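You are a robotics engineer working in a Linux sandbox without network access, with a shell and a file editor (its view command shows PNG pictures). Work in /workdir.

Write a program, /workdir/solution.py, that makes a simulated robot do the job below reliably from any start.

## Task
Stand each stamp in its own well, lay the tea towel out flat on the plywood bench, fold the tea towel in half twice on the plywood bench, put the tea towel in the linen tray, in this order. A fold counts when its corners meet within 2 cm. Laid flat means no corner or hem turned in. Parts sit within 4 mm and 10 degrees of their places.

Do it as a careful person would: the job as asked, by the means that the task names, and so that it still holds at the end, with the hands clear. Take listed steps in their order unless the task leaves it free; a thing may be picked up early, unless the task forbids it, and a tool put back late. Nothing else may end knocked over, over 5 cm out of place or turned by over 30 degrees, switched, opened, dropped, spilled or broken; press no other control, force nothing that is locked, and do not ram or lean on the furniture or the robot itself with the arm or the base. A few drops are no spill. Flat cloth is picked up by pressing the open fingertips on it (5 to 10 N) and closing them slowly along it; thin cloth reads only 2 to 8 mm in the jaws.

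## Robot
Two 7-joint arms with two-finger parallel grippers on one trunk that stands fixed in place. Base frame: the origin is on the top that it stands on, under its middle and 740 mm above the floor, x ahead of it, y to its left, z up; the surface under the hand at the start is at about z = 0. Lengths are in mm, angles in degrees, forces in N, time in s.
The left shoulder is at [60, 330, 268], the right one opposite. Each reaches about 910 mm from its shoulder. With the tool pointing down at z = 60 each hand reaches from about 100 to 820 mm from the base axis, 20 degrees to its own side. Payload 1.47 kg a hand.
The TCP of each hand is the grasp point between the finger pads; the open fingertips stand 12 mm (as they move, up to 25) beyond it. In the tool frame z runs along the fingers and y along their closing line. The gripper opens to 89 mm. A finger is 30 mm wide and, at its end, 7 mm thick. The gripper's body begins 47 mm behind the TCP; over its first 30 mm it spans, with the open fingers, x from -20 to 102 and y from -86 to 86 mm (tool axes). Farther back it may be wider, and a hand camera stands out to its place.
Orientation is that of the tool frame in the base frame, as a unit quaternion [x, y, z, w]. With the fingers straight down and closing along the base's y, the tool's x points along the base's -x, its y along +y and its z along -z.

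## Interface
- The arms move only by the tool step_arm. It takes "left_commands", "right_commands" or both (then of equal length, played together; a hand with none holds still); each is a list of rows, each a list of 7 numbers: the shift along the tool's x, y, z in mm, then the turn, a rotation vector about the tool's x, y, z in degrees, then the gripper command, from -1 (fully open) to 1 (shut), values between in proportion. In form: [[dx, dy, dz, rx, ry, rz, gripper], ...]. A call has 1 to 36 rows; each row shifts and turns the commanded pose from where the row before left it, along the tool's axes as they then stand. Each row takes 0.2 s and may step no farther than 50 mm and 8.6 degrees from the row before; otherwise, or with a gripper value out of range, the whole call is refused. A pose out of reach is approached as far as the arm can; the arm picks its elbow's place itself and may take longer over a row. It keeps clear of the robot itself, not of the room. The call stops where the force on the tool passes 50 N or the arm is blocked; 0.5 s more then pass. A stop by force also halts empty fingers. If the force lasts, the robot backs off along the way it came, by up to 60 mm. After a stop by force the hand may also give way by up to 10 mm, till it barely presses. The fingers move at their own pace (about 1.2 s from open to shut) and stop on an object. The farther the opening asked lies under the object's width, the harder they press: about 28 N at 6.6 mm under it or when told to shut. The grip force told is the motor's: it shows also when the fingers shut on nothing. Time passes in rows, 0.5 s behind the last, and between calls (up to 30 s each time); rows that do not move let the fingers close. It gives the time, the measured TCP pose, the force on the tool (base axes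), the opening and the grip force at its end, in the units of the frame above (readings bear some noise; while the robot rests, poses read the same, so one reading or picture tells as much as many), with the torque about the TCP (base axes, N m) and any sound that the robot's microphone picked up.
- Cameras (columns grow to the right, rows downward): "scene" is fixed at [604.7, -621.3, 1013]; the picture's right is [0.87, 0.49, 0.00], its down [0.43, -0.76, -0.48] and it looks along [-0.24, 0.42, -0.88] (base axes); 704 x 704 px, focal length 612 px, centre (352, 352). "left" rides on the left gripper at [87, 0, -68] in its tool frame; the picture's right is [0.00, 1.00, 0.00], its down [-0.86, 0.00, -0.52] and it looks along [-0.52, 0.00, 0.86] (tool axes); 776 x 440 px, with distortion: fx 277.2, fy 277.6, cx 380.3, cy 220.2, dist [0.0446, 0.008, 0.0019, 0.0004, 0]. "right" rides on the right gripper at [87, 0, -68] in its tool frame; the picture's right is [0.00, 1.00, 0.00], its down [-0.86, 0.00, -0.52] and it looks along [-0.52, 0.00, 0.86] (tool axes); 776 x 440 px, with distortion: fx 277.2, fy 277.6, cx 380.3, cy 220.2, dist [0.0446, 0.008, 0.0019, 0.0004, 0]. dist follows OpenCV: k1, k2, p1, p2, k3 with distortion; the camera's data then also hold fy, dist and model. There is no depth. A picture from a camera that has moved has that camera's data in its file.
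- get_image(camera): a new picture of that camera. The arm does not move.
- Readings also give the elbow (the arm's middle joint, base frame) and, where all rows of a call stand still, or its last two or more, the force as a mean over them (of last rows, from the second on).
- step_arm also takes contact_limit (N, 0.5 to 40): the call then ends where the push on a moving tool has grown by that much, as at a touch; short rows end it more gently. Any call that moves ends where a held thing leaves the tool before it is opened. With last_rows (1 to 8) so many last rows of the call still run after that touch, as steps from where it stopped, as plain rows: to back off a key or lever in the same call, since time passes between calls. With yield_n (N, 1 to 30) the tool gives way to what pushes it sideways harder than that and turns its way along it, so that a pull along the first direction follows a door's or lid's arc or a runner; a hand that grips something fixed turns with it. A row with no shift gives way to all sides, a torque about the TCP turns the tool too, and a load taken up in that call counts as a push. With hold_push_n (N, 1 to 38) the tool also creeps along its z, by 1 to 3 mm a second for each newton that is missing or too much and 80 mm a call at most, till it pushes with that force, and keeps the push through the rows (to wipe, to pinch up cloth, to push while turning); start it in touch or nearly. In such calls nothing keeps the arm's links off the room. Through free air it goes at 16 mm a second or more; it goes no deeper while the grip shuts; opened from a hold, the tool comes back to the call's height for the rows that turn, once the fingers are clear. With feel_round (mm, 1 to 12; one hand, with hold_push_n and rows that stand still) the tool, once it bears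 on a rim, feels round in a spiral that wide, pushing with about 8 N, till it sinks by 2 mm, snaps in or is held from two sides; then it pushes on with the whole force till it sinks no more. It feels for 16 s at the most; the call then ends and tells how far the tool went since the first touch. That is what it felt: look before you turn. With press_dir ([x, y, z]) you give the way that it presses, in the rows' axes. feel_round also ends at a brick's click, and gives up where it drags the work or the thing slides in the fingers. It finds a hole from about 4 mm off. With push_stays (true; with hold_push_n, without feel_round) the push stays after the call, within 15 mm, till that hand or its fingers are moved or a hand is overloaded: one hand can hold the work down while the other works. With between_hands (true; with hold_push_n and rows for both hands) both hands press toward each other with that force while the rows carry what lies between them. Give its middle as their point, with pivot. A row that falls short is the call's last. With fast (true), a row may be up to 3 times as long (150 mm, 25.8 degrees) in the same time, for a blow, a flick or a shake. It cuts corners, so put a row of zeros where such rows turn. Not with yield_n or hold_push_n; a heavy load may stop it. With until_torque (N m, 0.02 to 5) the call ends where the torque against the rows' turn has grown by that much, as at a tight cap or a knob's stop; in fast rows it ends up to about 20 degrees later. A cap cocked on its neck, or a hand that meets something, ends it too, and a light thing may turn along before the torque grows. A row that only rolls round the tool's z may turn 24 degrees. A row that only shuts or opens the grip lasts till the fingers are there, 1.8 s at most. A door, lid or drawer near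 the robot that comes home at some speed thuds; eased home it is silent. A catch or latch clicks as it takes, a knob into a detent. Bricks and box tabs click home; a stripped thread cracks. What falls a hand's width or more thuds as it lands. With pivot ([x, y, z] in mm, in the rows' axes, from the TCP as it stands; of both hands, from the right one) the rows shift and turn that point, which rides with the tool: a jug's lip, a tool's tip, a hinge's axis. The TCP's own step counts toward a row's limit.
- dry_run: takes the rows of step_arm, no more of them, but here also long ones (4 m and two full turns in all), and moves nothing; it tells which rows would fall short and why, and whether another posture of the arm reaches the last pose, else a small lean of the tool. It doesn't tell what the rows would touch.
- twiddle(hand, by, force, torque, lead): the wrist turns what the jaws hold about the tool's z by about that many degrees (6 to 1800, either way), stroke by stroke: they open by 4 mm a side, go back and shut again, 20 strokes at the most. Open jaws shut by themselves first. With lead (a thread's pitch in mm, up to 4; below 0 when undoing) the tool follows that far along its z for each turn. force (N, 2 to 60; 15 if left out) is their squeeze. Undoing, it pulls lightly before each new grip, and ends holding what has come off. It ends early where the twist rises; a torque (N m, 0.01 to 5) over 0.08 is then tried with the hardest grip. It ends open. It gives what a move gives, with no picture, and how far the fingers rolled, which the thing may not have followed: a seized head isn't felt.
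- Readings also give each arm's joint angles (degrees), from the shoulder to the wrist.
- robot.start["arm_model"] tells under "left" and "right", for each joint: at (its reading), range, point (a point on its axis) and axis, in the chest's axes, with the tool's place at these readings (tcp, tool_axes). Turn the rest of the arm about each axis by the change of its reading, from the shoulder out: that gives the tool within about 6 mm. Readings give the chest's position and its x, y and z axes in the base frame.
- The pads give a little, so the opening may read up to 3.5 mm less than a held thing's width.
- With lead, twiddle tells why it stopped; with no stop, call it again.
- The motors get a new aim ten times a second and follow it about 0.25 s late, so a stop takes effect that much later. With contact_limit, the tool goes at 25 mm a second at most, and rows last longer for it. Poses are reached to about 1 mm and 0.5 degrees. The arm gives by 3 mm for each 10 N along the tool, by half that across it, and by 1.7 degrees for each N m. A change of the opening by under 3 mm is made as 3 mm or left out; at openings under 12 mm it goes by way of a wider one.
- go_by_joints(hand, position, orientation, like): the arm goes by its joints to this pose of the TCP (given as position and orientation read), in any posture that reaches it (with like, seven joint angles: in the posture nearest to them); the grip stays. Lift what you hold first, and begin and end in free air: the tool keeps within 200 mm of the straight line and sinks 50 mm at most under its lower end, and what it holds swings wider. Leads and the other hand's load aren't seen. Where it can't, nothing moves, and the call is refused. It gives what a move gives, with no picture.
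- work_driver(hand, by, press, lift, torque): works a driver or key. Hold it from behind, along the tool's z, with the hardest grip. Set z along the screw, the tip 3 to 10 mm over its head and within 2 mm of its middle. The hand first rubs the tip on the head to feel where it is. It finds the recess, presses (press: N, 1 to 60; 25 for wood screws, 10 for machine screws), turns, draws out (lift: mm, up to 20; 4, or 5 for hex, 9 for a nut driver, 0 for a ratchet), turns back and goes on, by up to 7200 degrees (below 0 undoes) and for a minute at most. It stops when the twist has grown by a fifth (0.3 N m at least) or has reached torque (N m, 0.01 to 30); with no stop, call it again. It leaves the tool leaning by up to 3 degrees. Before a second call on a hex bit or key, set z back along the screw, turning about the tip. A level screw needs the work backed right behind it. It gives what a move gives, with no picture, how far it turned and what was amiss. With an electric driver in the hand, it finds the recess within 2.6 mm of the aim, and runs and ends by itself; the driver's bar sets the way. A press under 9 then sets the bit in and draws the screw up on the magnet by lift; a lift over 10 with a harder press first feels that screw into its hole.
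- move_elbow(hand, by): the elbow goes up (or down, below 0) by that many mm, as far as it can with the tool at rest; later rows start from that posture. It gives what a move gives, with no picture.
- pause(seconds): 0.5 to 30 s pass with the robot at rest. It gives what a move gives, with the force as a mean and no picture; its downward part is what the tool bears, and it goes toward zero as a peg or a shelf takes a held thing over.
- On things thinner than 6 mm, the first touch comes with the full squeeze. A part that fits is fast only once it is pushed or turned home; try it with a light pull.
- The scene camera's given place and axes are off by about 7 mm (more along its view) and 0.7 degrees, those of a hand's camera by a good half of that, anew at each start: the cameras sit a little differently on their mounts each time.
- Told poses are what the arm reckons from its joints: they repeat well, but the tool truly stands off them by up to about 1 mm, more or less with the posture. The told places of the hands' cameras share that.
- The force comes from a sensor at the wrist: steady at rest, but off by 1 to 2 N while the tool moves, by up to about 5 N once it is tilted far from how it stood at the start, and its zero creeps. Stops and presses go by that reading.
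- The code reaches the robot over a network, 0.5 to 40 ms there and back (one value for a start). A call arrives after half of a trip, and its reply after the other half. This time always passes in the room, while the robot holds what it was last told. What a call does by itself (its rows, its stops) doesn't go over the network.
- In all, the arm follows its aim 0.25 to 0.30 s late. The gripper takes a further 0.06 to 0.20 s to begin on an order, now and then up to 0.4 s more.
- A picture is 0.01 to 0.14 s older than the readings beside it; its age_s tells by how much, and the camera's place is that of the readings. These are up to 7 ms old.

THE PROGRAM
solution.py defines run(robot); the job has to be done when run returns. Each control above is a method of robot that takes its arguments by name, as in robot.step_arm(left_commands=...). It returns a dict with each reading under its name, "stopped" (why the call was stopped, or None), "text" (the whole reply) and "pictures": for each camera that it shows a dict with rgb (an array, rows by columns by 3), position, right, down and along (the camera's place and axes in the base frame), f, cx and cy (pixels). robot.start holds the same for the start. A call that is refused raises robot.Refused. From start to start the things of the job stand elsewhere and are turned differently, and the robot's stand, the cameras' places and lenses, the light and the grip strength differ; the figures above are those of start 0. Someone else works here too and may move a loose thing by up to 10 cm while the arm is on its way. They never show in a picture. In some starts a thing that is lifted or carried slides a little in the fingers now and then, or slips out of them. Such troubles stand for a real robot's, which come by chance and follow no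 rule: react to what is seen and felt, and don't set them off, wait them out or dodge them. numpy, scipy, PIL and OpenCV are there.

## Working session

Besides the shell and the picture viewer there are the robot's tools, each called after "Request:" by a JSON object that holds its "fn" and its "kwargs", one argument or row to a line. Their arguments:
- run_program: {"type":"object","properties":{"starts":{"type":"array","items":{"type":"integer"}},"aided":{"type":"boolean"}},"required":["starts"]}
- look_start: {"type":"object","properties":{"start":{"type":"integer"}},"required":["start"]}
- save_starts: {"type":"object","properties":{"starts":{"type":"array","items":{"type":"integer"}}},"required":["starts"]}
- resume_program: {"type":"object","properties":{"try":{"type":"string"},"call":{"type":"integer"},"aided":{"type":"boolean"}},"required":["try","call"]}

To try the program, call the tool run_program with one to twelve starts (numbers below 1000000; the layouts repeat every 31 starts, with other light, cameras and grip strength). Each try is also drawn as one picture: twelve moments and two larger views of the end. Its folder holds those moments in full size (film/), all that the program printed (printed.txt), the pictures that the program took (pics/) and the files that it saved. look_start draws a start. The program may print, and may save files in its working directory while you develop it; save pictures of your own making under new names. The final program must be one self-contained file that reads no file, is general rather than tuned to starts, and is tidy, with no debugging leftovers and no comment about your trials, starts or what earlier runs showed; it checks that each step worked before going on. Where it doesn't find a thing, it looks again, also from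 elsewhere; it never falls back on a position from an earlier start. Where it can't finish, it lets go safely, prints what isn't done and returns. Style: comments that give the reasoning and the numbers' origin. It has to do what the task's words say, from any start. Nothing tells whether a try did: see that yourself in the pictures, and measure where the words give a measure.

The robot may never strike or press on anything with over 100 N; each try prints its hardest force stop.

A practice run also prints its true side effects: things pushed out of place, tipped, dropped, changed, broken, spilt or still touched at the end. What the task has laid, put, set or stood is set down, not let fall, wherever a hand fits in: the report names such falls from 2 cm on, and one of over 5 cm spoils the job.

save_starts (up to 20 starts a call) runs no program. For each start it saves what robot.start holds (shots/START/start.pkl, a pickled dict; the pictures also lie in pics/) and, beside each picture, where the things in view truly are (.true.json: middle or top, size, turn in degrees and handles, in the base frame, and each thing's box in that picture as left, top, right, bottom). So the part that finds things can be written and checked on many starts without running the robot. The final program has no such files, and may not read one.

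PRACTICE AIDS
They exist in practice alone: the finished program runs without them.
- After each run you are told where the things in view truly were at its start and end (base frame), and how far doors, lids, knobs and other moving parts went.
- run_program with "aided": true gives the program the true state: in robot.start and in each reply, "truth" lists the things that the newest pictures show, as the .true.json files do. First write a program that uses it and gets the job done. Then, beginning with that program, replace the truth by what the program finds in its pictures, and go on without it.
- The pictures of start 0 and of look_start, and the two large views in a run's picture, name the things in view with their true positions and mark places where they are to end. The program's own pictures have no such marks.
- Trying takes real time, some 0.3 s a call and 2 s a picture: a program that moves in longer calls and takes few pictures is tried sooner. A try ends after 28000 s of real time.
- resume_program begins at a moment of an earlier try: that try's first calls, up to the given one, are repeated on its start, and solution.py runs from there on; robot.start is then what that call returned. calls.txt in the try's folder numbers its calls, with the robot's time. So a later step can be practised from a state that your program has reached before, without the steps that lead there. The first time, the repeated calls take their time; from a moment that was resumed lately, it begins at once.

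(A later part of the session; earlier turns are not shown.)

Request:
{"fn": "run_program", "kwargs": {
  "starts": [58,39,51,37,43,49,55,53,32,34,45,48],
  "aided": true
}}

```text
start 58: the program ran to its end; ended at 616 s after 296 calls; force stops 0; side effects: none; picture: runs/039_start58/film.png
truly, at the start (base frame, mm): round stamp middle [581.0, 445.0, 35.0], turned 90.0 degrees; square stamp middle [577.0, 169.0, 12.0], turned -127.0 degrees; triangle stamp middle [592.0, 385.0, 35.0], turned 65.0 degrees; hexagon stamp middle [510.0, 201.0, 26.0], turned -179.0 degrees; oblong stamp middle [511.0, 390.0, 35.0], turned 90.0 degrees; oval stamp middle [484.0, 256.0, 35.0], turned -58.0 degrees; diamond stamp middle [594.0, 334.0, 35.0], turned -98.0 degrees; pentagon stamp middle [590.0, 497.0, 26.0], turned 59.0 degrees; tea towel middle [408.0, -16.0, 12.0], its own corners [[551.0, 20.0, 1.0], [501.0, 96.0, 37.0], [252.0, 16.0, 1.0], [299.0, -91.0, 1.0]], 40% lying open; plywood bench top [236.0, 10.0, 0.0], turned 90.0 degrees; linen tray top [445.0, -329.0, 4.0], turned 66.0 degrees; stamp holder middle [386.0, 355.0, 18.0], turned 90.0 degrees; stamp board middle [456.0, 355.0, 5.0], turned 90.0 degrees
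truly, at the end (base frame, mm): round stamp middle [581.0, 445.0, 35.0], turned 90.0 degrees; square stamp middle [628.0, 197.0, 12.0], turned -87.0 degrees; triangle stamp middle [592.0, 385.0, 35.0], turned 65.0 degrees; hexagon stamp middle [510.0, 202.0, 26.0], turned 179.0 degrees; oblong stamp middle [511.0, 390.0, 35.0], turned 90.0 degrees; oval stamp middle [484.0, 256.0, 35.0], turned -58.0 degrees; diamond stamp middle [594.0, 334.0, 35.0], turned -98.0 degrees; pentagon stamp middle [590.0, 497.0, 26.0], turned 59.0 degrees; tea towel middle [436.0, 78.0, 5.0], its own corners [[315.0, 136.0, 4.0], [326.0, 130.0, 1.0], [329.0, 139.0, 10.0], [325.0, 141.0, 9.0]], 27% lying open; plywood bench top [236.0, 10.0, 0.0], turned 90.0 degrees; linen tray top [445.0, -329.0, 4.0], turned 66.0 degrees; stamp holder middle [386.0, 355.0, 18.0], turned 90.0 degrees; stamp board middle [456.0, 355.0, 5.0], turned 90.0 degrees; linen tray middle [445.0, -329.0, 13.0], turned 66.0 degrees
flat? inf 6 False 0.4 [-104,-154,-404,-356] 56.4
EXP tug [22,31] [-19,129] 1 [0 3 1 0 0 0 1] 3 0
flat? inf 13 False 0.6 [-104,-164,-436,-360] 84.3
EXP tucked [20,-9] [0,17] true [42,-22]
flat? inf 20 False 0.71 [-340,-70,-50,-238] 137.6
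TROUBLE 0 the tea towel didn't slide to the edge 160.5
flat? inf 20 True 0.73 [-274,10,12,-176] 176.7
flat? inf 19 False 0.72 [-290,-28,-28,-216] 200.1
EXP hang slant 18.9
flat? 64.9 35 True 0.99 [26,-414,-418,13] 272.6
flat? 5.0 35 False 1.0 [-18,-458,-462,-26] 303.2
EXP slant 23.6 true 24.2 [439,436,304,304] [[-2,0],[-2,0],[0,0],[0,0]] 303.2
EXP slant 0.4 true -1.4 [434,435,310,306] [[-4,1],[-1,0],[-1,0],[-1,1]] 327.7
EXP hang slant 12.4
EXP apex 10 [[-18,139],[-19,-169]] true [[-3,2],[-3,4]]
   over [-2,-30] 5
EXP lay [0,2] better [-3,6] 388.6
EXP apex 10 [[-24,139],[-12,-169]] true [[-3,1],[-3,3]]
   over [-8,-26] 5
EXP lay [-3,6] better [-4,5] 396.2
EXP F1 left [10,5,2] right [3,2,1]
EXP F1seen [329,223] fold [2,0] true-est [[26,8],[-5,0]] [-4,11,5] [-4,3,0]
EXP apex 6 [[-291,121],[-273,-97]] true [[-1,2],[4,-8]]
   over [[-11,14],[-10,15]] slid 14.0
EXP lay [0,2] better [12,0] 495.8
EXP apex 6 [[-308,118],[-253,-92]] true [[-1,2],[7,-7]]
   over [[1,12],[2,12]] slid 14.3
EXP lay [12,0] better [16,0] 504.2
EXP apex 6 [[-324,112],[-234,-86]] true [[-1,3],[8,-5]]
   over [[3,10],[4,10]] slid 12.9
EXP lay [16,0] better [17,0] 512.5
EXP F2 D [-8,-10,-3] A [-11,0,5] B [-14,-3,6] MAX 15
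TROUBLE 2 the right arm fell short 541.1
TROUBLE 2 the right arm fell short 555.8
TROUBLE 2 the right arm fell short 569.4
TROUBLE 2 the right arm fell short 583.3
TROUBLE 2 the right arm fell short 597.7
TROUBLE 2 the right arm fell short 612.2
Not done: the right arm fell short

start 39: the program ran to its end; ended at 646 s after 276 calls; force stops 0; side effects: linen tray was pushed out of place; printed towel is still touched; picture: runs/039_start39/film.png
truly, at the start (base frame, mm): round stamp middle [611.0, 365.0, 35.0], turned -166.0 degrees; square stamp middle [464.0, 81.0, 12.0], turned -112.0 degrees; triangle stamp middle [576.0, 285.0, 35.0], turned 90.0 degrees; hexagon stamp middle [576.0, 64.0, 13.0], turned 7.0 degrees; oblong stamp middle [483.0, 310.0, 35.0], turned -138.0 degrees; oval stamp middle [471.0, 227.0, 35.0], turned -178.0 degrees; diamond stamp middle [581.0, 225.0, 35.0], turned 90.0 degrees; pentagon stamp middle [511.0, 379.0, 35.0], turned 45.0 degrees; tea towel middle [384.0, -147.0, 12.0], its own corners [[541.0, -156.0, 1.0], [500.0, -64.0, 38.0], [234.0, -76.0, 1.0], [263.0, -193.0, 1.0]], 40% lying open; plywood bench top [236.0, -90.0, 0.0], turned 90.0 degrees; linen tray top [418.0, -377.0, 4.0], turned 67.0 degrees; stamp holder middle [386.0, 255.0, 18.0], turned 90.0 degrees; stamp board middle [456.0, 255.0, 5.0], turned 90.0 degrees; linen tray middle [418.0, -377.0, 13.0], turned 67.0 degrees
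truly, at the end (base frame, mm): round stamp middle [611.0, 365.0, 35.0], turned -166.0 degrees; triangle stamp middle [576.0, 285.0, 35.0], turned 90.0 degrees; hexagon stamp middle [582.0, 76.0, 13.0], turned -3.0 degrees; oblong stamp middle [483.0, 310.0, 35.0], turned -138.0 degrees; oval stamp middle [471.0, 227.0, 35.0], turned -178.0 degrees; diamond stamp middle [581.0, 225.0, 35.0], turned 90.0 degrees; pentagon stamp middle [511.0, 379.0, 35.0], turned 45.0 degrees; tea towel middle [428.0, -71.0, 4.0], its own corners [[397.0, -238.0, 1.0], [614.0, -221.0, 1.0], [611.0, 81.0, 5.0], [396.0, 75.0, 6.0]], 74% lying open; plywood bench top [236.0, -90.0, 0.0], turned 90.0 degrees; linen tray top [415.0, -428.0, 4.0], turned 68.0 degrees; stamp holder middle [386.0, 255.0, 18.0], turned 90.0 degrees; stamp board middle [456.0, 255.0, 5.0], turned 90.0 degrees; linen tray middle [415.0, -428.0, 13.0], turned 68.0 degrees
flat? inf 6 False 0.41 [-113,-155,-420,-391] 82.5
EXP tug [30,21] [7,130] 1 [0 3 1 0 0 0 2] 2 0
flat? inf 13 False 0.6 [-112,-148,-405,-396] 107.2
EXP tucked [20,-12] [0,14] true [26,-15]
flat? inf 26 False 0.74 [-304,-43,-76,-262] 152.8
EXP tucked [-52,-52] [8,8] true [-101,98]
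TROUBLE 0 the fingers didn't get hold of the tea towel 169.3
flat? inf 24 False 0.72 [-306,-42,-84,-259] 189.3
EXP tucked [-52,-52] [8,8] true [-102,98]
flat? inf 10 False 0.53 [-81,-288,-228,-119] 233.4
EXP tucked [-61,-56] [8,8] true [-43,57]
flat? inf 25 False 0.81 [-371,-81,-63,-356] 279.1
EXP tucked [-52,-52] [8,8] true [-100,-86]
flat? inf 15 False 0.7 [-35,-259,-258,-72] 325.2
TROUBLE 0 the tea towel didn't slide to the edge 348.2
flat? inf 14 False 0.7 [-14,-236,-220,-48] 365.2
EXP tucked [-52,-52] [8,8] true [117,85]
flat? inf 21 False 0.75 [-256,-39,-62,-255] 408.3
EXP tucked [-52,-52] [8,8] true [114,113]
flat? inf 16 False 0.73 [-37,-259,-256,-50] 452.7
EXP tucked [-52,-52] [8,8] true [115,115]
flat? inf 21 False 0.74 [-254,-38,-59,-266] 494.8
TROUBLE 0 the tea towel didn't slide to the edge 517.6
flat? inf 20 False 0.75 [-229,-14,-60,-255] 534.4
EXP tucked [-52,-52] [8,8] true [115,121]
flat? inf 16 False 0.74 [-33,-254,-257,-45] 576.2
TROUBLE 0 the tea towel didn't slide to the edge 597.9
flat? inf 14 True 0.72 [13,-208,-225,-21] 614.6
EXP tucked [-52,-52] [8,8] true [115,112]
TIMEOUT

start 51: the program crashed; ended at 494 s after 230 calls; force stops 0; side effects: linen tray was pushed out of place; picture: runs/039_start51/film.png
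truly, at the start (base frame, mm): round stamp middle [567.0, 368.0, 35.0], turned -136.0 degrees; square stamp middle [492.0, 109.0, 26.0], turned -174.0 degrees; triangle stamp middle [610.0, 280.0, 35.0], turned -63.0 degrees; hexagon stamp middle [581.0, 165.0, 35.0], turned 90.0 degrees; oblong stamp middle [533.0, 287.0, 35.0], turned -170.0 degrees; oval stamp middle [526.0, 204.0, 35.0], turned 178.0 degrees; diamond stamp middle [581.0, 225.0, 35.0], turned 90.0 degrees; pentagon stamp middle [509.0, 347.0, 35.0], turned 90.0 degrees; tea towel middle [435.0, -127.0, 14.0], its own corners [[595.0, -131.0, 1.0], [545.0, -39.0, 25.0], [286.0, -81.0, 1.0], [320.0, -181.0, 8.0]], 37% lying open; plywood bench top [236.0, -90.0, 0.0], turned 90.0 degrees; linen tray top [418.0, -323.0, 4.0], turned 75.0 degrees; stamp holder middle [386.0, 255.0, 18.0], turned 90.0 degrees; stamp board middle [456.0, 255.0, 5.0], turned 90.0 degrees; linen tray middle [418.0, -323.0, 13.0], turned 75.0 degrees
truly, at the end (base frame, mm): round stamp middle [567.0, 368.0, 35.0], turned -136.0 degrees; square stamp middle [493.0, 110.0, 26.0], turned -176.0 degrees; triangle stamp middle [610.0, 280.0, 35.0], turned -63.0 degrees; hexagon stamp middle [581.0, 165.0, 35.0], turned 90.0 degrees; oblong stamp middle [533.0, 287.0, 35.0], turned -170.0 degrees; oval stamp middle [526.0, 204.0, 35.0], turned 178.0 degrees; diamond stamp middle [581.0, 225.0, 35.0], turned 90.0 degrees; pentagon stamp middle [509.0, 347.0, 35.0], turned 90.0 degrees; tea towel middle [415.0, -87.0, 6.0], its own corners [[421.0, 28.0, 9.0], [445.0, 7.0, 20.0], [367.0, 34.0, 1.0], [365.0, 28.0, 4.0]], 26% lying open; plywood bench top [236.0, -90.0, 0.0], turned 90.0 degrees; linen tray top [416.0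, -412.0, 4.0], turned 75.0 degrees; linen tray middle [416.0, -412.0, 13.0], turned 75.0 degrees
flat? inf 6 False 0.41 [-62,-112,-371,-340] 77.9
EXP tug [32,28] [1,130] 1 [0 4 2 1 0 0 1] 3 1
flat? inf 17 False 0.62 [-62,-109,-374,-340] 101.2
EXP tucked [38,-4] [0,22] true [43,0]
flat? inf 27 False 0.75 [-305,-50,-49,-265] 148.8
EXP hang slant 28.3
flat? 30.0 35 True 0.98 [18,-419,-416,13] 221.8
flat? 8.5 35 False 1.0 [-23,-458,-455,-21] 249.3
EXP slant 25.8 true 27.4 [437,435,312,298] [[-3,-3],[-4,-1],[1,-1],[0,3]] 249.3
EXP slant 1.4 true -1.1 [431,433,315,302] [[-1,-2],[-4,-2],[2,-2],[-2,1]] 275.8
EXP hang slant 8.0
EXP apex 10 [[-21,160],[-30,-147]] true [[-4,-2],[-1,1]]
   over [-35,3] 5
EXP lay [0,2] better [-2,-3] 335.1
EXP apex 10 [[-15,160],[-39,-147]] true [[-4,0],[-1,0]]
   over [-33,-3] 5
EXP lay [-2,-3] better [-3,-3] 343.6
EXP F1 left [-3,6,3] right [10,0,0]
EXP F1seen [331,221] fold [7,-3] true-est [[47,1],[-3,-2]] [-7,-4,2] [-3,12,0]
EXP apex 6 [[-283,99],[-290,-116]] true [[0,-3],[-2,-9]]
   over [[20,-5],[21,-5]] slid -5.0
EXP lay [0,2] better [-12,4] 440.3
EXP apex 6 [[-280,100],[-306,-114]] true [[2,-3],[-1,-9]]
   over [[8,-3],[8,-3]] slid -4.5
EXP lay [-12,4] better [-22,5] 448.7
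EXP apex 6 [[-274,99],[-318,-112]] true [[0,-3],[-3,-8]]
   over [[-2,-1],[-2,-1]] slid -5.5
EXP lay [-22,5] better [-24,5] 457.0
EXP F2 D [-1,6,-3] A [-55,11,5] B [-83,-4,16] MAX 84
TROUBLE 2 the tea towel doesn't lie folded 478.7
flat? inf None False 0.26 [-236,-212,-290,-292] 494.3
Traceback (most recent call last):
  File "solution.py", line 2461, in run
    try: return job(robot)  #DBG
                ~~~^^^^^^^
  File "solution.py", line 2446, in job
    fault = TowelJob(cloth, [stamps.board, stamps.holder.box]).run()
  File "solution.py", line 2414, in run
    steps[done]()
    ~~~~~~~~~~~^^
  File "solution.py", line 2296, in fold_once
    seen, far, near = self.spread()
                      ~~~~~~~~~~~^^
  File "solution.py", line 2251, in spread
    self.tug(seen)
    ~~~~~~~~^^^^^^
  File "solution.py", line 2172, in tug
    along = unit(np.subtract(*places[column, shown[column]][[-1, 0]]))
                              ~~~~~~~~~~~~~~~~~~~~~~~~~~~~~^^^^^^^^^
IndexError: index -1 is out of bounds for axis 0 with size 0

start 37: the program ran to its end; ended at 594 s after 274 calls; force stops 0; side effects: stamp square on the floor; picture: runs/039_start37/film.png
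truly, at the start (base frame, mm): round stamp middle [436.0, 328.0, 35.0], turned 8.0 degrees; square stamp middle [508.0, 74.0, 12.0], turned 13.0 degrees; triangle stamp middle [494.0, 277.0, 35.0], turned 169.0 degrees; hexagon stamp middle [449.0, 109.0, 29.0], turned 165.0 degrees; oblong stamp middle [378.0, 320.0, 35.0], turned 169.0 degrees; oval stamp middle [443.0, 171.0, 35.0], turned -57.0 degrees; diamond stamp middle [425.0, 234.0, 35.0], turned 69.0 degrees; pentagon stamp middle [382.0, 426.0, 11.0], turned -1.0 degrees; tea towel middle [262.0, -96.0, 11.0], its own corners [[412.0, -77.0, 1.0], [362.0, 6.0, 26.0], [111.0, -61.0, 1.0], [152.0, -169.0, 1.0]], 41% lying open; plywood bench top [136.0, -90.0, 0.0], turned 90.0 degrees; linen tray top [335.0, -369.0, 4.0], turned 84.0 degrees; stamp board middle [356.0, 255.0, 5.0], turned 90.0 degrees; stamp holder middle [286.0, 255.0, 18.0], turned 90.0 degrees; linen tray middle [335.0, -369.0, 13.0], turned 84.0 degrees
truly, at the end (base frame, mm): round stamp middle [436.0, 328.0, 35.0], turned 8.0 degrees; triangle stamp middle [494.0, 277.0, 35.0], turned 169.0 degrees; hexagon stamp middle [444.0, 98.0, 13.0], turned -157.0 degrees; oblong stamp middle [378.0, 320.0, 35.0], turned 169.0 degrees; oval stamp middle [443.0, 171.0, 35.0], turned -57.0 degrees; diamond stamp middle [425.0, 234.0, 35.0], turned 69.0 degrees; pentagon stamp middle [382.0, 426.0, 11.0], turned -1.0 degrees; tea towel middle [332.0, -359.0, 10.0], its own corners [[443.0, -288.0, 14.0], [442.0, -304.0, 14.0], [442.0, -301.0, 5.0], [438.0, -303.0, 7.0]], 26% lying open; plywood bench top [136.0, -90.0, 0.0], turned 90.0 degrees; linen tray top [335.0, -369.0, 4.0], turned 84.0 degrees; stamp board middle [356.0, 255.0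, 5.0], turned 90.0 degrees; stamp holder middle [286.0, 255.0, 18.0], turned 90.0 degrees; linen tray middle [335.0, -369.0, 13.0], turned 84.0 degrees
flat? inf 9 False 0.41 [-146,-196,-447,-406] 80.9
EXP tucked [104,5] [8,31] true [63,6]
flat? inf 25 False 0.72 [-268,-41,-67,-214] 126.8
EXP hang slant 28.4
flat? 74.0 35 True 1.0 [28,-409,-417,18] 203.1
flat? 7.2 35 False 1.0 [-20,-458,-465,-30] 239.5
EXP slant 24.8 true 26.1 [438,435,308,306] [[-5,-3],[-3,0],[0,-2],[-2,1]] 239.5
EXP slant -4.0 true -1.4 [427,433,312,304] [[-4,-4],[-2,-1],[-1,-2],[-2,2]] 267.9
EXP hang slant 5.4
EXP apex 10 [[-20,152],[-35,-157]] true [[-4,0],[0,1]]
   over [-31,-5] 5
EXP lay [0,2] better [-1,-1] 326.1
EXP apex 10 [[-15,152],[-41,-157]] true [[-4,1],[1,2]]
   over [-27,-6] 5
EXP lay [-1,-1] better [-3,-2] 333.8
EXP F1 left [-3,-1,7] right [3,-5,0]
EXP F1seen [328,221] fold [3,-3] true-est [[7,0],[-5,-1]] [-1,-6,4] [3,6,0]
EXP apex 6 [[-286,98],[-292,-117]] true [[0,1],[0,-5]]
   over [[-1,4],[-3,4]] slid -6.0
EXP lay [0,2] better [-3,4] 428.4
EXP apex 6 [[-282,98],[-296,-117]] true [[1,1],[1,-5]]
   over [[-4,5],[-5,6]] slid -3.0
EXP lay [-3,4] better [-3,5] 436.6
EXP F2 D [0,6,-2] A [18,8,0] B [2,2,5] MAX 19
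EXP F2seen [224,164] [17, 6, 18, 8, 16, 6] true-est [[4,16],[-4,2],[-1,0],[-7,1]] 6
EXP T D [4,2,-2] A [3,15,7] B [4,-1,7] MAX 17
EXP in tray 6 [-25.1 -38.  -23.  -22.2]
Done.

start 43: the program ran to its end; ended at 641 s after 284 calls; force stops 0; side effects: printed towel is still touched; picture: runs/039_start43/film.png
truly, at the start (base frame, mm): round stamp middle [490.0, 428.0, 13.0], turned -170.0 degrees; square stamp middle [398.0, 198.0, 35.0], turned -141.0 degrees; triangle stamp middle [476.0, 285.0, 35.0], turned 90.0 degrees; hexagon stamp middle [477.0, 229.0, 35.0], turned -76.0 degrees; oblong stamp middle [387.0, 251.0, 35.0], turned -159.0 degrees; oval stamp middle [393.0, 95.0, 26.0], turned -14.0 degrees; diamond stamp middle [496.0, 95.0, 26.0], turned 109.0 degrees; pentagon stamp middle [394.0, 349.0, 35.0], turned 158.0 degrees; tea towel middle [293.0, -140.0, 10.0], its own corners [[445.0, -161.0, 1.0], [415.0, -71.0, 19.0], [154.0, -77.0, 1.0], [167.0, -190.0, 1.0]], 41% lying open; plywood bench top [136.0, -90.0, 0.0], turned 90.0 degrees; linen tray top [301.0, -426.0, 4.0], turned 117.0 degrees; stamp board middle [356.0, 255.0, 5.0], turned 90.0 degrees; stamp holder middle [286.0, 255.0, 18.0], turned 90.0 degrees
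truly, at the end (base frame, mm): round stamp middle [490.0, 428.0, 13.0], turned -170.0 degrees; square stamp middle [398.0, 198.0, 35.0], turned -141.0 degrees; triangle stamp middle [476.0, 285.0, 35.0], turned 90.0 degrees; hexagon stamp middle [477.0, 229.0, 35.0], turned -76.0 degrees; oblong stamp middle [387.0, 251.0, 35.0], turned -159.0 degrees; oval stamp middle [409.0, 114.0, 26.0], turned 52.0 degrees; diamond stamp middle [474.0, 118.0, 15.0], turned 64.0 degrees; pentagon stamp middle [394.0, 349.0, 35.0], turned 158.0 degrees; tea towel middle [206.0, -43.0, 7.0], its own corners [[273.0, -50.0, 11.0], [329.0, -12.0, 4.0], [332.0, -19.0, 3.0], [324.0, -20.0, 1.0]], 25% lying open; plywood bench top [136.0, -90.0, 0.0], turned 90.0 degrees; linen tray top [301.0, -426.0, 4.0], turned 117.0 degrees; stamp holder middle [286.0, 255.0, 18.0], turned 90.0 degrees; stamp board middle [356.0, 255.0, 5.0], turned 90.0 degrees; linen tray middle [301.0, -426.0, 13.0], turned 117.0 degrees
flat? inf 9 False 0.41 [-110,-140,-401,-388] 56.4
EXP tucked [103,3] [8,29] true [66,2]
flat? inf 22 False 0.68 [-269,-39,-58,-215] 102.6
EXP tucked [-52,-52] [8,8] true [-100,60]
flat? inf 15 False 0.71 [-43,-255,-264,-75] 150.5
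EXP hang slant 16.1
flat? 73.7 35 True 0.98 [-423,15,34,-401] 228.8
flat? 5.5 35 False 1.0 [-480,-45,-19,-458] 257.7
EXP slant 19.5 true 17.1 [435,439,307,311] [[0,0],[-1,-1],[0,-1],[4,1]] 257.7
EXP slant 2.3 true -2.2 [435,432,308,312] [[0,0],[1,-1],[0,-1],[4,3]] 283.7
EXP hang slant 9.9
EXP apex 10 [[-26,147],[-16,-165]] true [[3,-4],[-3,1]]
   over [-6,-32] 5
EXP lay [0,2] better [0,5] 343.0
EXP apex 10 [[-33,148],[-6,-165]] true [[3,-4],[-5,1]]
   over [-2,-23] 5
EXP lay [0,5] better [-5,5] 350.8
EXP apex 10 [[-40,147],[0,-164]] true [[3,-3],[-5,1]]
   over [-5,-26] 5
EXP lay [-5,5] better [-8,5] 358.8
EXP apex 10 [[-46,147],[6,-163]] true [[3,-4],[-5,0]]
   over [-7,-28] 5
EXP lay [-8,5] better [-9,5] 366.6
EXP F1 left [5,5,2] right [-1,5,3]
EXP F1seen [330,220] fold [-5,-3] true-est [[7,3],[1,-1]] [-4,6,2] [-6,-2,2]
EXP apex 6 [[-286,100],[-281,-114]] true [[4,5],[8,-2]]
   over [[17,6],[11,8]] slid 3.2
EXP lay [0,2] better [-12,1] 466.6
EXP apex 6 [[-289,101],[-280,-114]] true [[3,4],[8,-2]]
   over [[7,4],[6,5]] slid 0.3
EXP lay [-12,1] better [-19,1] 475.0
EXP apex 6 [[-290,101],[-280,-113]] true [[3,4],[8,-2]]
   over [[-1,3],[-6,4]] slid 1.0
EXP lay [-19,1] better [-19,1] 483.1
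EXP F2 D [-5,-6,-2] A [6,-8,1] B [-18,-6,7] MAX 24
TROUBLE 2 the tea towel doesn't lie folded 537.1
flat? inf None False 0.27 [-27,-21,-16,-24] 555.7
EXP tug [-138,-71] [124,-39] 2 [0 0 1 0 0 0 0] 1 0
flat? inf None True 0.23 [-46,-21,-14,-19] 581.7
EXP tug [-176,-96] [-140,34] 1 [0 1 0 0 0 0 0] 0 1
flat? inf 5 False 0.26 [-174,-151,-145,-150] 607.7
EXP tug [-190,-122] [-128,23] 1 [1 1 0 0 0 0 0] 0 1
flat? inf 5 False 0.27 [-242,-206,-201,-208] 629.1
EXP tug [-215,-28] [-116,59] 3 [0 0 0 2 1 0 0] 0 0
TIMEOUT

start 49: the program ran to its end; ended at 607 s after 278 calls; force stops 0; side effects: none; picture: runs/039_start49/film.png
truly, at the start (base frame, mm): round stamp middle [497.0, 478.0, 35.0], turned -24.0 degrees; square stamp middle [417.0, 257.0, 35.0], turned -81.0 degrees; triangle stamp middle [476.0, 385.0, 35.0], turned 90.0 degrees; hexagon stamp middle [497.0, 199.0, 26.0], turned 132.0 degrees; oblong stamp middle [406.0, 374.0, 35.0], turned 170.0 degrees; oval stamp middle [397.0, 210.0, 26.0], turned 91.0 degrees; diamond stamp middle [476.0, 287.0, 35.0], turned -119.0 degrees; pentagon stamp middle [409.0, 447.0, 35.0], turned 90.0 degrees; tea towel middle [305.0, -7.0, 13.0], its own corners [[455.0, -4.0, 1.0], [418.0, 79.0, 29.0], [155.0, 42.0, 1.0], [188.0, -67.0, 1.0]], 40% lying open; linen tray top [315.0, -377.0, 4.0], turned 101.0 degrees; stamp board middle [356.0, 355.0, 5.0], turned 90.0 degrees; stamp holder middle [286.0, 355.0, 18.0], turned 90.0 degrees
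truly, at the end (base frame, mm): round stamp middle [497.0, 478.0, 35.0], turned -24.0 degrees; square stamp middle [417.0, 257.0, 35.0], turned -81.0 degrees; triangle stamp middle [476.0, 385.0, 35.0], turned 90.0 degrees; hexagon stamp middle [497.0, 199.0, 26.0], turned 132.0 degrees; oblong stamp middle [406.0, 374.0, 35.0], turned 170.0 degrees; oval stamp middle [397.0, 210.0, 26.0], turned 91.0 degrees; diamond stamp middle [476.0, 287.0, 35.0], turned -119.0 degrees; pentagon stamp middle [409.0, 447.0, 35.0], turned 90.0 degrees; tea towel middle [318.0, -388.0, 10.0], its own corners [[397.0, -280.0, 15.0], [401.0, -306.0, 13.0], [412.0, -297.0, 6.0], [388.0, -322.0, 9.0]], 27% lying open; plywood bench top [136.0, 10.0, 0.0], turned 90.0 degrees; linen tray top [316.0, -367.0, 4.0], turned 99.0 degrees; stamp board middle [356.0, 355.0, 5.0], turned 90.0 degrees; stamp holder middle [286.0, 355.0, 18.0], turned 90.0 degrees; linen tray middle [316.0, -367.0, 13.0], turned 99.0 degrees
flat? inf 8 False 0.4 [-98,-136,-398,-366] 59.2
EXP tucked [105,6] [8,32] true [60,5]
flat? inf 25 False 0.72 [-296,-50,-62,-222] 106.7
EXP hang slant 35.7
flat? 70.2 34 True 1.0 [30,-410,-412,8] 183.6
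flat? 10.6 35 False 1.0 [-18,-456,-458,-36] 214.2
EXP slant 27.7 true 35.8 [438,422,297,304] [[-12,-4],[-2,-1],[3,-1],[0,2]] 214.2
EXP slant -1.2 true 6.1 [427,417,300,305] [[-12,-7],[-4,0],[3,-1],[-1,2]] 244.0
EXP hang slant 26.2
EXP apex 10 [[-19,172],[-22,-136]] true [[-1,-2],[4,1]]
   over [-35,5] 5
EXP lay [0,2] better [-3,-3] 305.6
EXP apex 10 [[-5,172],[-36,-136]] true [[-1,-2],[4,1]]
   over [-32,-4] 5
EXP lay [-3,-3] better [-4,-3] 314.5
EXP F1 left [-17,-7,11] right [8,-1,5]
EXP F1seen [332,222] fold [6,-2] true-est [[7,-7],[1,-1]] [10,-17,11] [-1,8,3]
EXP apex 6 [[-274,104],[-289,-110]] true [[-4,0],[6,-19]]
   over [[4,6],[2,6]] slid -6.5
EXP lay [0,2] better [-7,4] 412.5
EXP apex 6 [[-267,103],[-295,-109]] true [[-5,-1],[5,-20]]
   over [[-5,8],[-4,8]] slid -5.0
EXP lay [-7,4] better [-7,5] 421.1
EXP F2 D [10,17,-10] A [14,17,-2] B [11,7,13] MAX 25
EXP F2seen [222,162] [21, 22, 25, 25, 8, 18] true-est [[0,4],[-12,0],[-2,-2],[-21,-9]] 6
EXP T D [25,23,-4] A [14,39,5] B [18,23,4] MAX 42
EXP in tray 6 [ -7.4 -28.6 -33.1 -20.5]
Done.

start 55: the program ran to its end; ended at 641 s after 291 calls; force stops 0; side effects: none; picture: runs/039_start55/film.png
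truly, at the start (base frame, mm): round stamp middle [609.0, 360.0, 35.0], turned 48.0 degrees; square stamp middle [549.0, 72.0, 12.0], turned -173.0 degrees; triangle stamp middle [571.0, 302.0, 35.0], turned -100.0 degrees; hexagon stamp middle [513.0, 215.0, 35.0], turned -81.0 degrees; oblong stamp middle [484.0, 281.0, 35.0], turned 90.0 degrees; oval stamp middle [496.0, 150.0, 35.0], turned -164.0 degrees; diamond stamp middle [581.0, 225.0, 35.0], turned 90.0 degrees; pentagon stamp middle [517.0, 423.0, 11.0], turned -18.0 degrees; tea towel middle [446.0, -122.0, 12.0], its own corners [[595.0, -112.0, 1.0], [550.0, -40.0, 31.0], [292.0, -73.0, 1.0], [330.0, -188.0, 1.0]], 41% lying open; plywood bench top [236.0, -90.0, 0.0], turned 90.0 degrees; linen tray top [419.0, -474.0, 4.0], turned 121.0 degrees; stamp holder middle [386.0, 255.0, 18.0], turned 90.0 degrees; stamp board middle [456.0, 255.0, 5.0], turned 90.0 degrees
truly, at the end (base frame, mm): round stamp middle [609.0, 360.0, 35.0], turned 48.0 degrees; square stamp middle [569.0, 106.0, 12.0], turned -118.0 degrees; triangle stamp middle [571.0, 302.0, 35.0], turned -100.0 degrees; hexagon stamp middle [513.0, 215.0, 35.0], turned -81.0 degrees; oblong stamp middle [484.0, 281.0, 35.0], turned 90.0 degrees; oval stamp middle [496.0, 150.0, 35.0], turned -164.0 degrees; diamond stamp middle [581.0, 225.0, 35.0], turned 90.0 degrees; pentagon stamp middle [517.0, 423.0, 11.0], turned -18.0 degrees; tea towel middle [430.0, -71.0, 6.0], its own corners [[409.0, 36.0, 17.0], [396.0, 33.0, 20.0], [353.0, 32.0, 2.0], [354.0, 29.0, 1.0]], 25% lying open; plywood bench top [236.0, -90.0, 0.0], turned 90.0 degrees; linen tray top [419.0, -474.0, 4.0], turned 121.0 degrees; stamp holder middle [386.0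, 255.0, 18.0], turned 90.0 degrees; stamp board middle [456.0, 255.0, 5.0], turned 90.0 degrees; linen tray middle [419.0, -474.0, 13.0], turned 121.0 degrees
flat? inf 9 False 0.41 [-62,-107,-365,-327] 54.5
EXP tucked [107,3] [8,29] true [69,4]
flat? inf 25 False 0.73 [-281,-41,-72,-245] 102.7
EXP tucked [-52,-52] [8,8] true [-100,94]
TROUBLE 0 the fingers didn't get hold of the tea towel 118.6
flat? inf 25 False 0.72 [-281,-41,-81,-245] 139.1
EXP tucked [-52,-52] [8,8] true [-100,92]
flat? inf 18 False 0.74 [-33,-257,-260,-50] 182.2
EXP tucked [-52,-52] [8,8] true [119,116]
flat? inf 16 False 0.74 [-253,-41,-73,-262] 226.0
EXP tucked [-52,-52] [8,8] true [114,108]
flat? inf 19 False 0.74 [-40,-262,-257,-46] 269.7
TROUBLE 0 the tea towel didn't slide to the edge 292.3
flat? inf 19 True 0.74 [17,-206,-197,17] 308.2
flat? inf 20 False 0.75 [-26,-249,-241,-28] 331.7
EXP hang slant 20.3
flat? 74.6 35 True 0.99 [-420,15,26,-411] 407.4
flat? 4.3 35 False 1.0 [-476,-39,-28,-466] 434.6
EXP slant 27.8 true 16.5 [437,438,307,311] [[-10,-4],[-1,1],[-1,-1],[2,2]] 434.6
EXP slant -8.2 true -11.8 [430,425,309,313] [[-4,1],[-2,1],[-1,1],[2,3]] 462.2
EXP hang slant 6.4
EXP apex 10 [[-18,147],[-16,-167]] true [[-3,0],[-6,3]]
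   over [-9,-25] 5
EXP lay [0,2] better [-2,4] 522.5
EXP F1 left [3,0,1] right [-1,1,2]
EXP F1seen [331,220] fold [-3,-2] true-est [[-1,0],[-4,0]] [0,3,1] [-1,-2,2]
EXP apex 6 [[-289,96],[-276,-119]] true [[0,1],[0,-1]]
   over [[16,0],[13,0]] slid 3.0
EXP lay [0,2] better [-12,1] 619.3
EXP apex 6 [[-291,97],[-277,-118]] true [[0,1],[1,-2]]
   over [[3,-1],[1,-1]] slid 2.0
EXP lay [-12,1] better [-15,0] 627.2
EXP F2 D [-1,-3,-1] A [-43,-2,18] B [-56,0,15] MAX 58
TIMEOUT

start 53: the program ran to its end; ended at 568 s after 261 calls; force stops 0; side effects: none; picture: runs/039_start53/film.png
truly, at the start (base frame, mm): round stamp middle [581.0, 445.0, 35.0], turned 90.0 degrees; square stamp middle [516.0, 307.0, 35.0], turned -120.0 degrees; triangle stamp middle [576.0, 385.0, 35.0], turned 90.0 degrees; hexagon stamp middle [581.0, 265.0, 35.0], turned 90.0 degrees; oblong stamp middle [484.0, 420.0, 35.0], turned 46.0 degrees; oval stamp middle [545.0, 204.0, 11.0], turned -47.0 degrees; diamond stamp middle [589.0, 200.0, 26.0], turned -133.0 degrees; pentagon stamp middle [508.0, 543.0, 11.0], turned 2.0 degrees; tea towel middle [377.0, -24.0, 10.0], its own corners [[529.0, -21.0, 1.0], [486.0, 59.0, 30.0], [228.0, 20.0, 1.0], [261.0, -89.0, 1.0]], 42% lying open; linen tray top [410.0, -373.0, 4.0], turned 80.0 degrees; stamp holder middle [386.0, 355.0, 18.0], turned 90.0 degrees; stamp board middle [456.0, 355.0, 5.0], turned 90.0 degrees
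truly, at the end (base frame, mm): round stamp middle [581.0, 445.0, 35.0], turned 90.0 degrees; square stamp middle [516.0, 307.0, 35.0], turned -120.0 degrees; triangle stamp middle [576.0, 385.0, 35.0], turned 90.0 degrees; hexagon stamp middle [581.0, 265.0, 35.0], turned 90.0 degrees; oblong stamp middle [484.0, 420.0, 35.0], turned 46.0 degrees; oval stamp middle [545.0, 204.0, 11.0], turned -47.0 degrees; diamond stamp middle [589.0, 200.0, 26.0], turned -133.0 degrees; pentagon stamp middle [508.0, 543.0, 11.0], turned 2.0 degrees; tea towel middle [419.0, -360.0, 9.0], its own corners [[528.0, -290.0, 10.0], [526.0, -305.0, 15.0], [532.0, -301.0, 5.0], [522.0, -299.0, 8.0]], 27% lying open; plywood bench top [236.0, 10.0, 0.0], turned 90.0 degrees; linen tray top [408.0, -374.0, 4.0], turned 80.0 degrees; stamp holder middle [386.0, 355.0, 18.0], turned 90.0 degrees; stamp board middle [456.0, 355.0, 5.0], turned 90.0 degrees; linen tray middle [408.0, -374.0, 13.0], turned 80.0 degrees
flat? inf 10 False 0.42 [-122,-165,-423,-390] 57.5
EXP tucked [104,4] [8,30] true [61,3]
flat? inf 25 False 0.72 [-285,-56,-50,-214] 103.1
EXP met 675.0 stopped in row 8 (right hand): the force on the tool changed by as much as was asked; the commanded pose now lies on the row's line, as far along as the tool got [[ 676.3  114.8]
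 [ 675.7 -181.1]] -18.132911038034575
EXP hang slant 29.3
flat? 61.8 35 True 0.99 [25,-412,-414,18] 186.6
flat? 6.6 35 False 1.0 [-17,-455,-457,-21] 219.2
EXP slant 26.9 true 27.6 [439,437,306,303] [[1,-2],[2,0],[3,-3],[3,1]] 219.2
EXP slant -1.7 true -2.2 [429,433,310,306] [[0,-3],[1,1],[4,-3],[2,1]] 247.1
EXP met 675.0 stopped in row 8 (left hand): the force on the tool changed by as much as was asked; the commanded pose now lies on the row's line, as far along as the tool got [[ 673.6  115.4]
 [ 674.3 -188. ]] -8.368882661996496
EXP hang slant 4.2
EXP apex 10 [[-11,154],[-27,-156]] true [[1,-2],[4,1]]
   over [-38,-6] 5
EXP lay [0,2] better [2,-2] 312.4
EXP apex 10 [[-3,153],[-35,-156]] true [[1,-1],[4,2]]
   over [-33,-7] 5
EXP lay [2,-2] better [3,-2] 322.0
EXP F1 left [-9,1,5] right [-1,0,2]
EXP F1seen [329,221] fold [8,2] true-est [[5,-4],[0,-1]] [1,-10,5] [-1,-1,2]
EXP met 675.0 stopped in row 8 (right hand): the force on the tool changed by as much as was asked; the commanded pose now lies on the row's line, as far along as the tool got [[ 674.6   65. ]
 [ 674.  -138.5]] -9.907715680976644
EXP apex 6 [[-286,103],[-295,-112]] true [[0,-1],[1,-11]]
   over [[-1,1],[-1,1]] slid -4.3
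EXP lay [0,2] better [-3,3] 425.9
EXP F2 D [1,9,-2] A [13,7,0] B [0,3,9] MAX 16
EXP F2seen [225,163] [18, 9, 14, 13, 11, 9] true-est [[10,10],[1,-2],[8,-1],[-1,0]] 6
EXP met 675.0 stopped in row 8 (right hand): the force on the tool changed by as much as was asked; the commanded pose now lies on the row's line, as far along as the tool got [[674.6  41.1]
 [675.3 -99.4]] -10.078928144341761
EXP T D [10,0,-3] A [4,10,2] B [5,-5,7] MAX 15
EXP in tray 6 [-28.6 -19.8 -10.2 -31.3]
Done.

start 32: the program ran to its end; ended at 592 s after 277 calls; force stops 0; side effects: none; picture: runs/039_start32/film.png
truly, at the start (base frame, mm): round stamp middle [518.0, 496.0, 26.0], turned 115.0 degrees; square stamp middle [490.0, 279.0, 35.0], turned 107.0 degrees; triangle stamp middle [576.0, 385.0, 35.0], turned 90.0 degrees; hexagon stamp middle [581.0, 265.0, 35.0], turned 90.0 degrees; oblong stamp middle [505.0, 363.0, 35.0], turned 14.0 degrees; oval stamp middle [557.0, 205.0, 26.0], turned -67.0 degrees; diamond stamp middle [581.0, 325.0, 35.0], turned 90.0 degrees; pentagon stamp middle [483.0, 435.0, 35.0], turned -127.0 degrees; tea towel middle [384.0, 16.0, 12.0], its own corners [[527.0, 66.0, 1.0], [458.0, 139.0, 35.0], [224.0, 19.0, 1.0], [292.0, -79.0, 1.0]], 40% lying open; plywood bench top [236.0, 10.0, 0.0], turned 90.0 degrees; linen tray top [459.0, -359.0, 4.0], turned 115.0 degrees; stamp holder middle [386.0, 355.0, 18.0], turned 90.0 degrees; stamp board middle [456.0, 355.0, 5.0], turned 90.0 degrees; linen tray middle [459.0, -359.0, 13.0], turned 115.0 degrees
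truly, at the end (base frame, mm): round stamp middle [518.0, 496.0, 26.0], turned 115.0 degrees; square stamp middle [490.0, 279.0, 35.0], turned 107.0 degrees; triangle stamp middle [576.0, 385.0, 35.0], turned 90.0 degrees; hexagon stamp middle [581.0, 265.0, 35.0], turned 90.0 degrees; oblong stamp middle [505.0, 363.0, 35.0], turned 14.0 degrees; oval stamp middle [557.0, 205.0, 26.0], turned -67.0 degrees; diamond stamp middle [581.0, 325.0, 35.0], turned 90.0 degrees; pentagon stamp middle [483.0, 435.0, 35.0], turned -127.0 degrees; tea towel middle [446.0, -341.0, 9.0], its own corners [[517.0, -232.0, 6.0], [517.0, -236.0, 5.0], [509.0, -238.0, 13.0], [506.0, -236.0, 12.0]], 27% lying open; plywood bench top [236.0, 10.0, 0.0], turned 90.0 degrees; linen tray top [459.0, -360.0, 4.0], turned 115.0 degrees; stamp holder middle [386.0, 355.0, 18.0], turned 90.0 degrees; stamp board middle [456.0, 355.0, 5.0], turned 90.0 degrees; linen tray middle [459.0, -360.0, 13.0], turned 115.0 degrees
flat? inf 9 False 0.4 [-127,-196,-430,-362] 58.5
EXP tucked [112,6] [8,32] true [61,2]
flat? inf 16 False 0.71 [-270,-50,-70,-194] 112.6
EXP hang slant 34.9
flat? 31.9 35 True 1.0 [25,-413,-427,10] 187.3
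flat? 5.9 35 False 1.0 [-13,-453,-465,-29] 224.6
EXP slant 27.5 true 27.0 [440,436,304,308] [[-2,-3],[1,-2],[3,-3],[0,0]] 224.6
EXP slant -3.5 true -5.9 [430,431,308,307] [[0,-4],[-1,-1],[1,-1],[1,1]] 253.6
EXP hang slant 10.1
EXP apex 10 [[-23,143],[-22,-167]] true [[2,-2],[1,0]]
   over [-7,-31] 5
EXP lay [0,2] better [0,5] 313.9
EXP apex 10 [[-28,143],[-16,-168]] true [[2,-2],[1,1]]
   over [-8,-27] 5
EXP lay [0,5] better [-1,5] 321.4
EXP F1 left [5,3,2] right [-3,1,2]
EXP F1seen [331,219] fold [0,2] true-est [[5,1],[1,-3]] [-4,5,2] [-2,-3,2]
EXP apex 6 [[-289,120],[-276,-97]] true [[7,5],[11,-1]]
   over [[-5,13],[-4,14]] slid 12.8
EXP lay [0,2] better [7,0] 423.4
EXP apex 6 [[-304,119],[-259,-94]] true [[6,6],[11,1]]
   over [[2,10],[2,11]] slid 11.4
EXP lay [7,0] better [9,0] 431.9
EXP F2 D [-5,-6,-2] A [1,-9,4] B [-1,-7,5] MAX 9
EXP F2seen [228,159] [7, 2, 9, 6, 8, 7] true-est [[4,1],[-2,-3],[-3,0],[-5,1]] 6
EXP T D [-2,-4,-1] A [-12,1,6] B [-10,-2,7] MAX 13
EXP in tray 6 [-27.2 -38.8 -19.7 -18.7]
Done.

start 34: the program crashed; ended at 487 s after 223 calls; force stops 0; side effects: none; picture: runs/039_start34/film.png
truly, at the start (base frame, mm): round stamp middle [543.0, 395.0, 13.0], turned 119.0 degrees; square stamp middle [479.0, 121.0, 35.0], turned -128.0 degrees; triangle stamp middle [526.0, 235.0, 35.0], turned 90.0 degrees; hexagon stamp middle [531.0, 115.0, 35.0], turned 90.0 degrees; oblong stamp middle [461.0, 240.0, 35.0], turned 90.0 degrees; oval stamp middle [461.0, 60.0, 30.0], turned 8.0 degrees; diamond stamp middle [531.0, 175.0, 35.0], turned 90.0 degrees; pentagon stamp middle [429.0, 297.0, 35.0], turned 86.0 degrees; tea towel middle [365.0, -165.0, 12.0], its own corners [[515.0, -147.0, 1.0], [467.0, -68.0, 33.0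], [210.0, -130.0, 1.0], [255.0, -237.0, 1.0]], 40% lying open; plywood bench top [186.0, -140.0, 0.0], turned 90.0 degrees; linen tray top [370.0, -462.0, 4.0], turned 81.0 degrees; stamp holder middle [336.0, 205.0, 18.0], turned 90.0 degrees; stamp board middle [406.0, 205.0, 5.0], turned 90.0 degrees
truly, at the end (base frame, mm): round stamp middle [543.0, 395.0, 13.0], turned 119.0 degrees; square stamp middle [479.0, 121.0, 35.0], turned -128.0 degrees; triangle stamp middle [526.0, 235.0, 35.0], turned 90.0 degrees; hexagon stamp middle [531.0, 115.0, 35.0], turned 90.0 degrees; oblong stamp middle [461.0, 240.0, 35.0], turned 90.0 degrees; diamond stamp middle [531.0, 175.0, 35.0], turned 90.0 degrees; pentagon stamp middle [429.0, 297.0, 35.0], turned 86.0 degrees; tea towel middle [406.0, -9.0, 12.0], its own corners [[372.0, 92.0, 16.0], [421.0, 78.0, 36.0], [376.0, 77.0, 1.0], [372.0, 74.0, 3.0]], 22% lying open; plywood bench top [186.0, -140.0, 0.0], turned 90.0 degrees; linen tray top [370.0, -462.0, 4.0], turned 81.0 degrees; linen tray middle [370.0, -462.0, 13.0], turned 81.0 degrees
flat? inf 8 False 0.4 [-91,-139,-396,-351] 56.1
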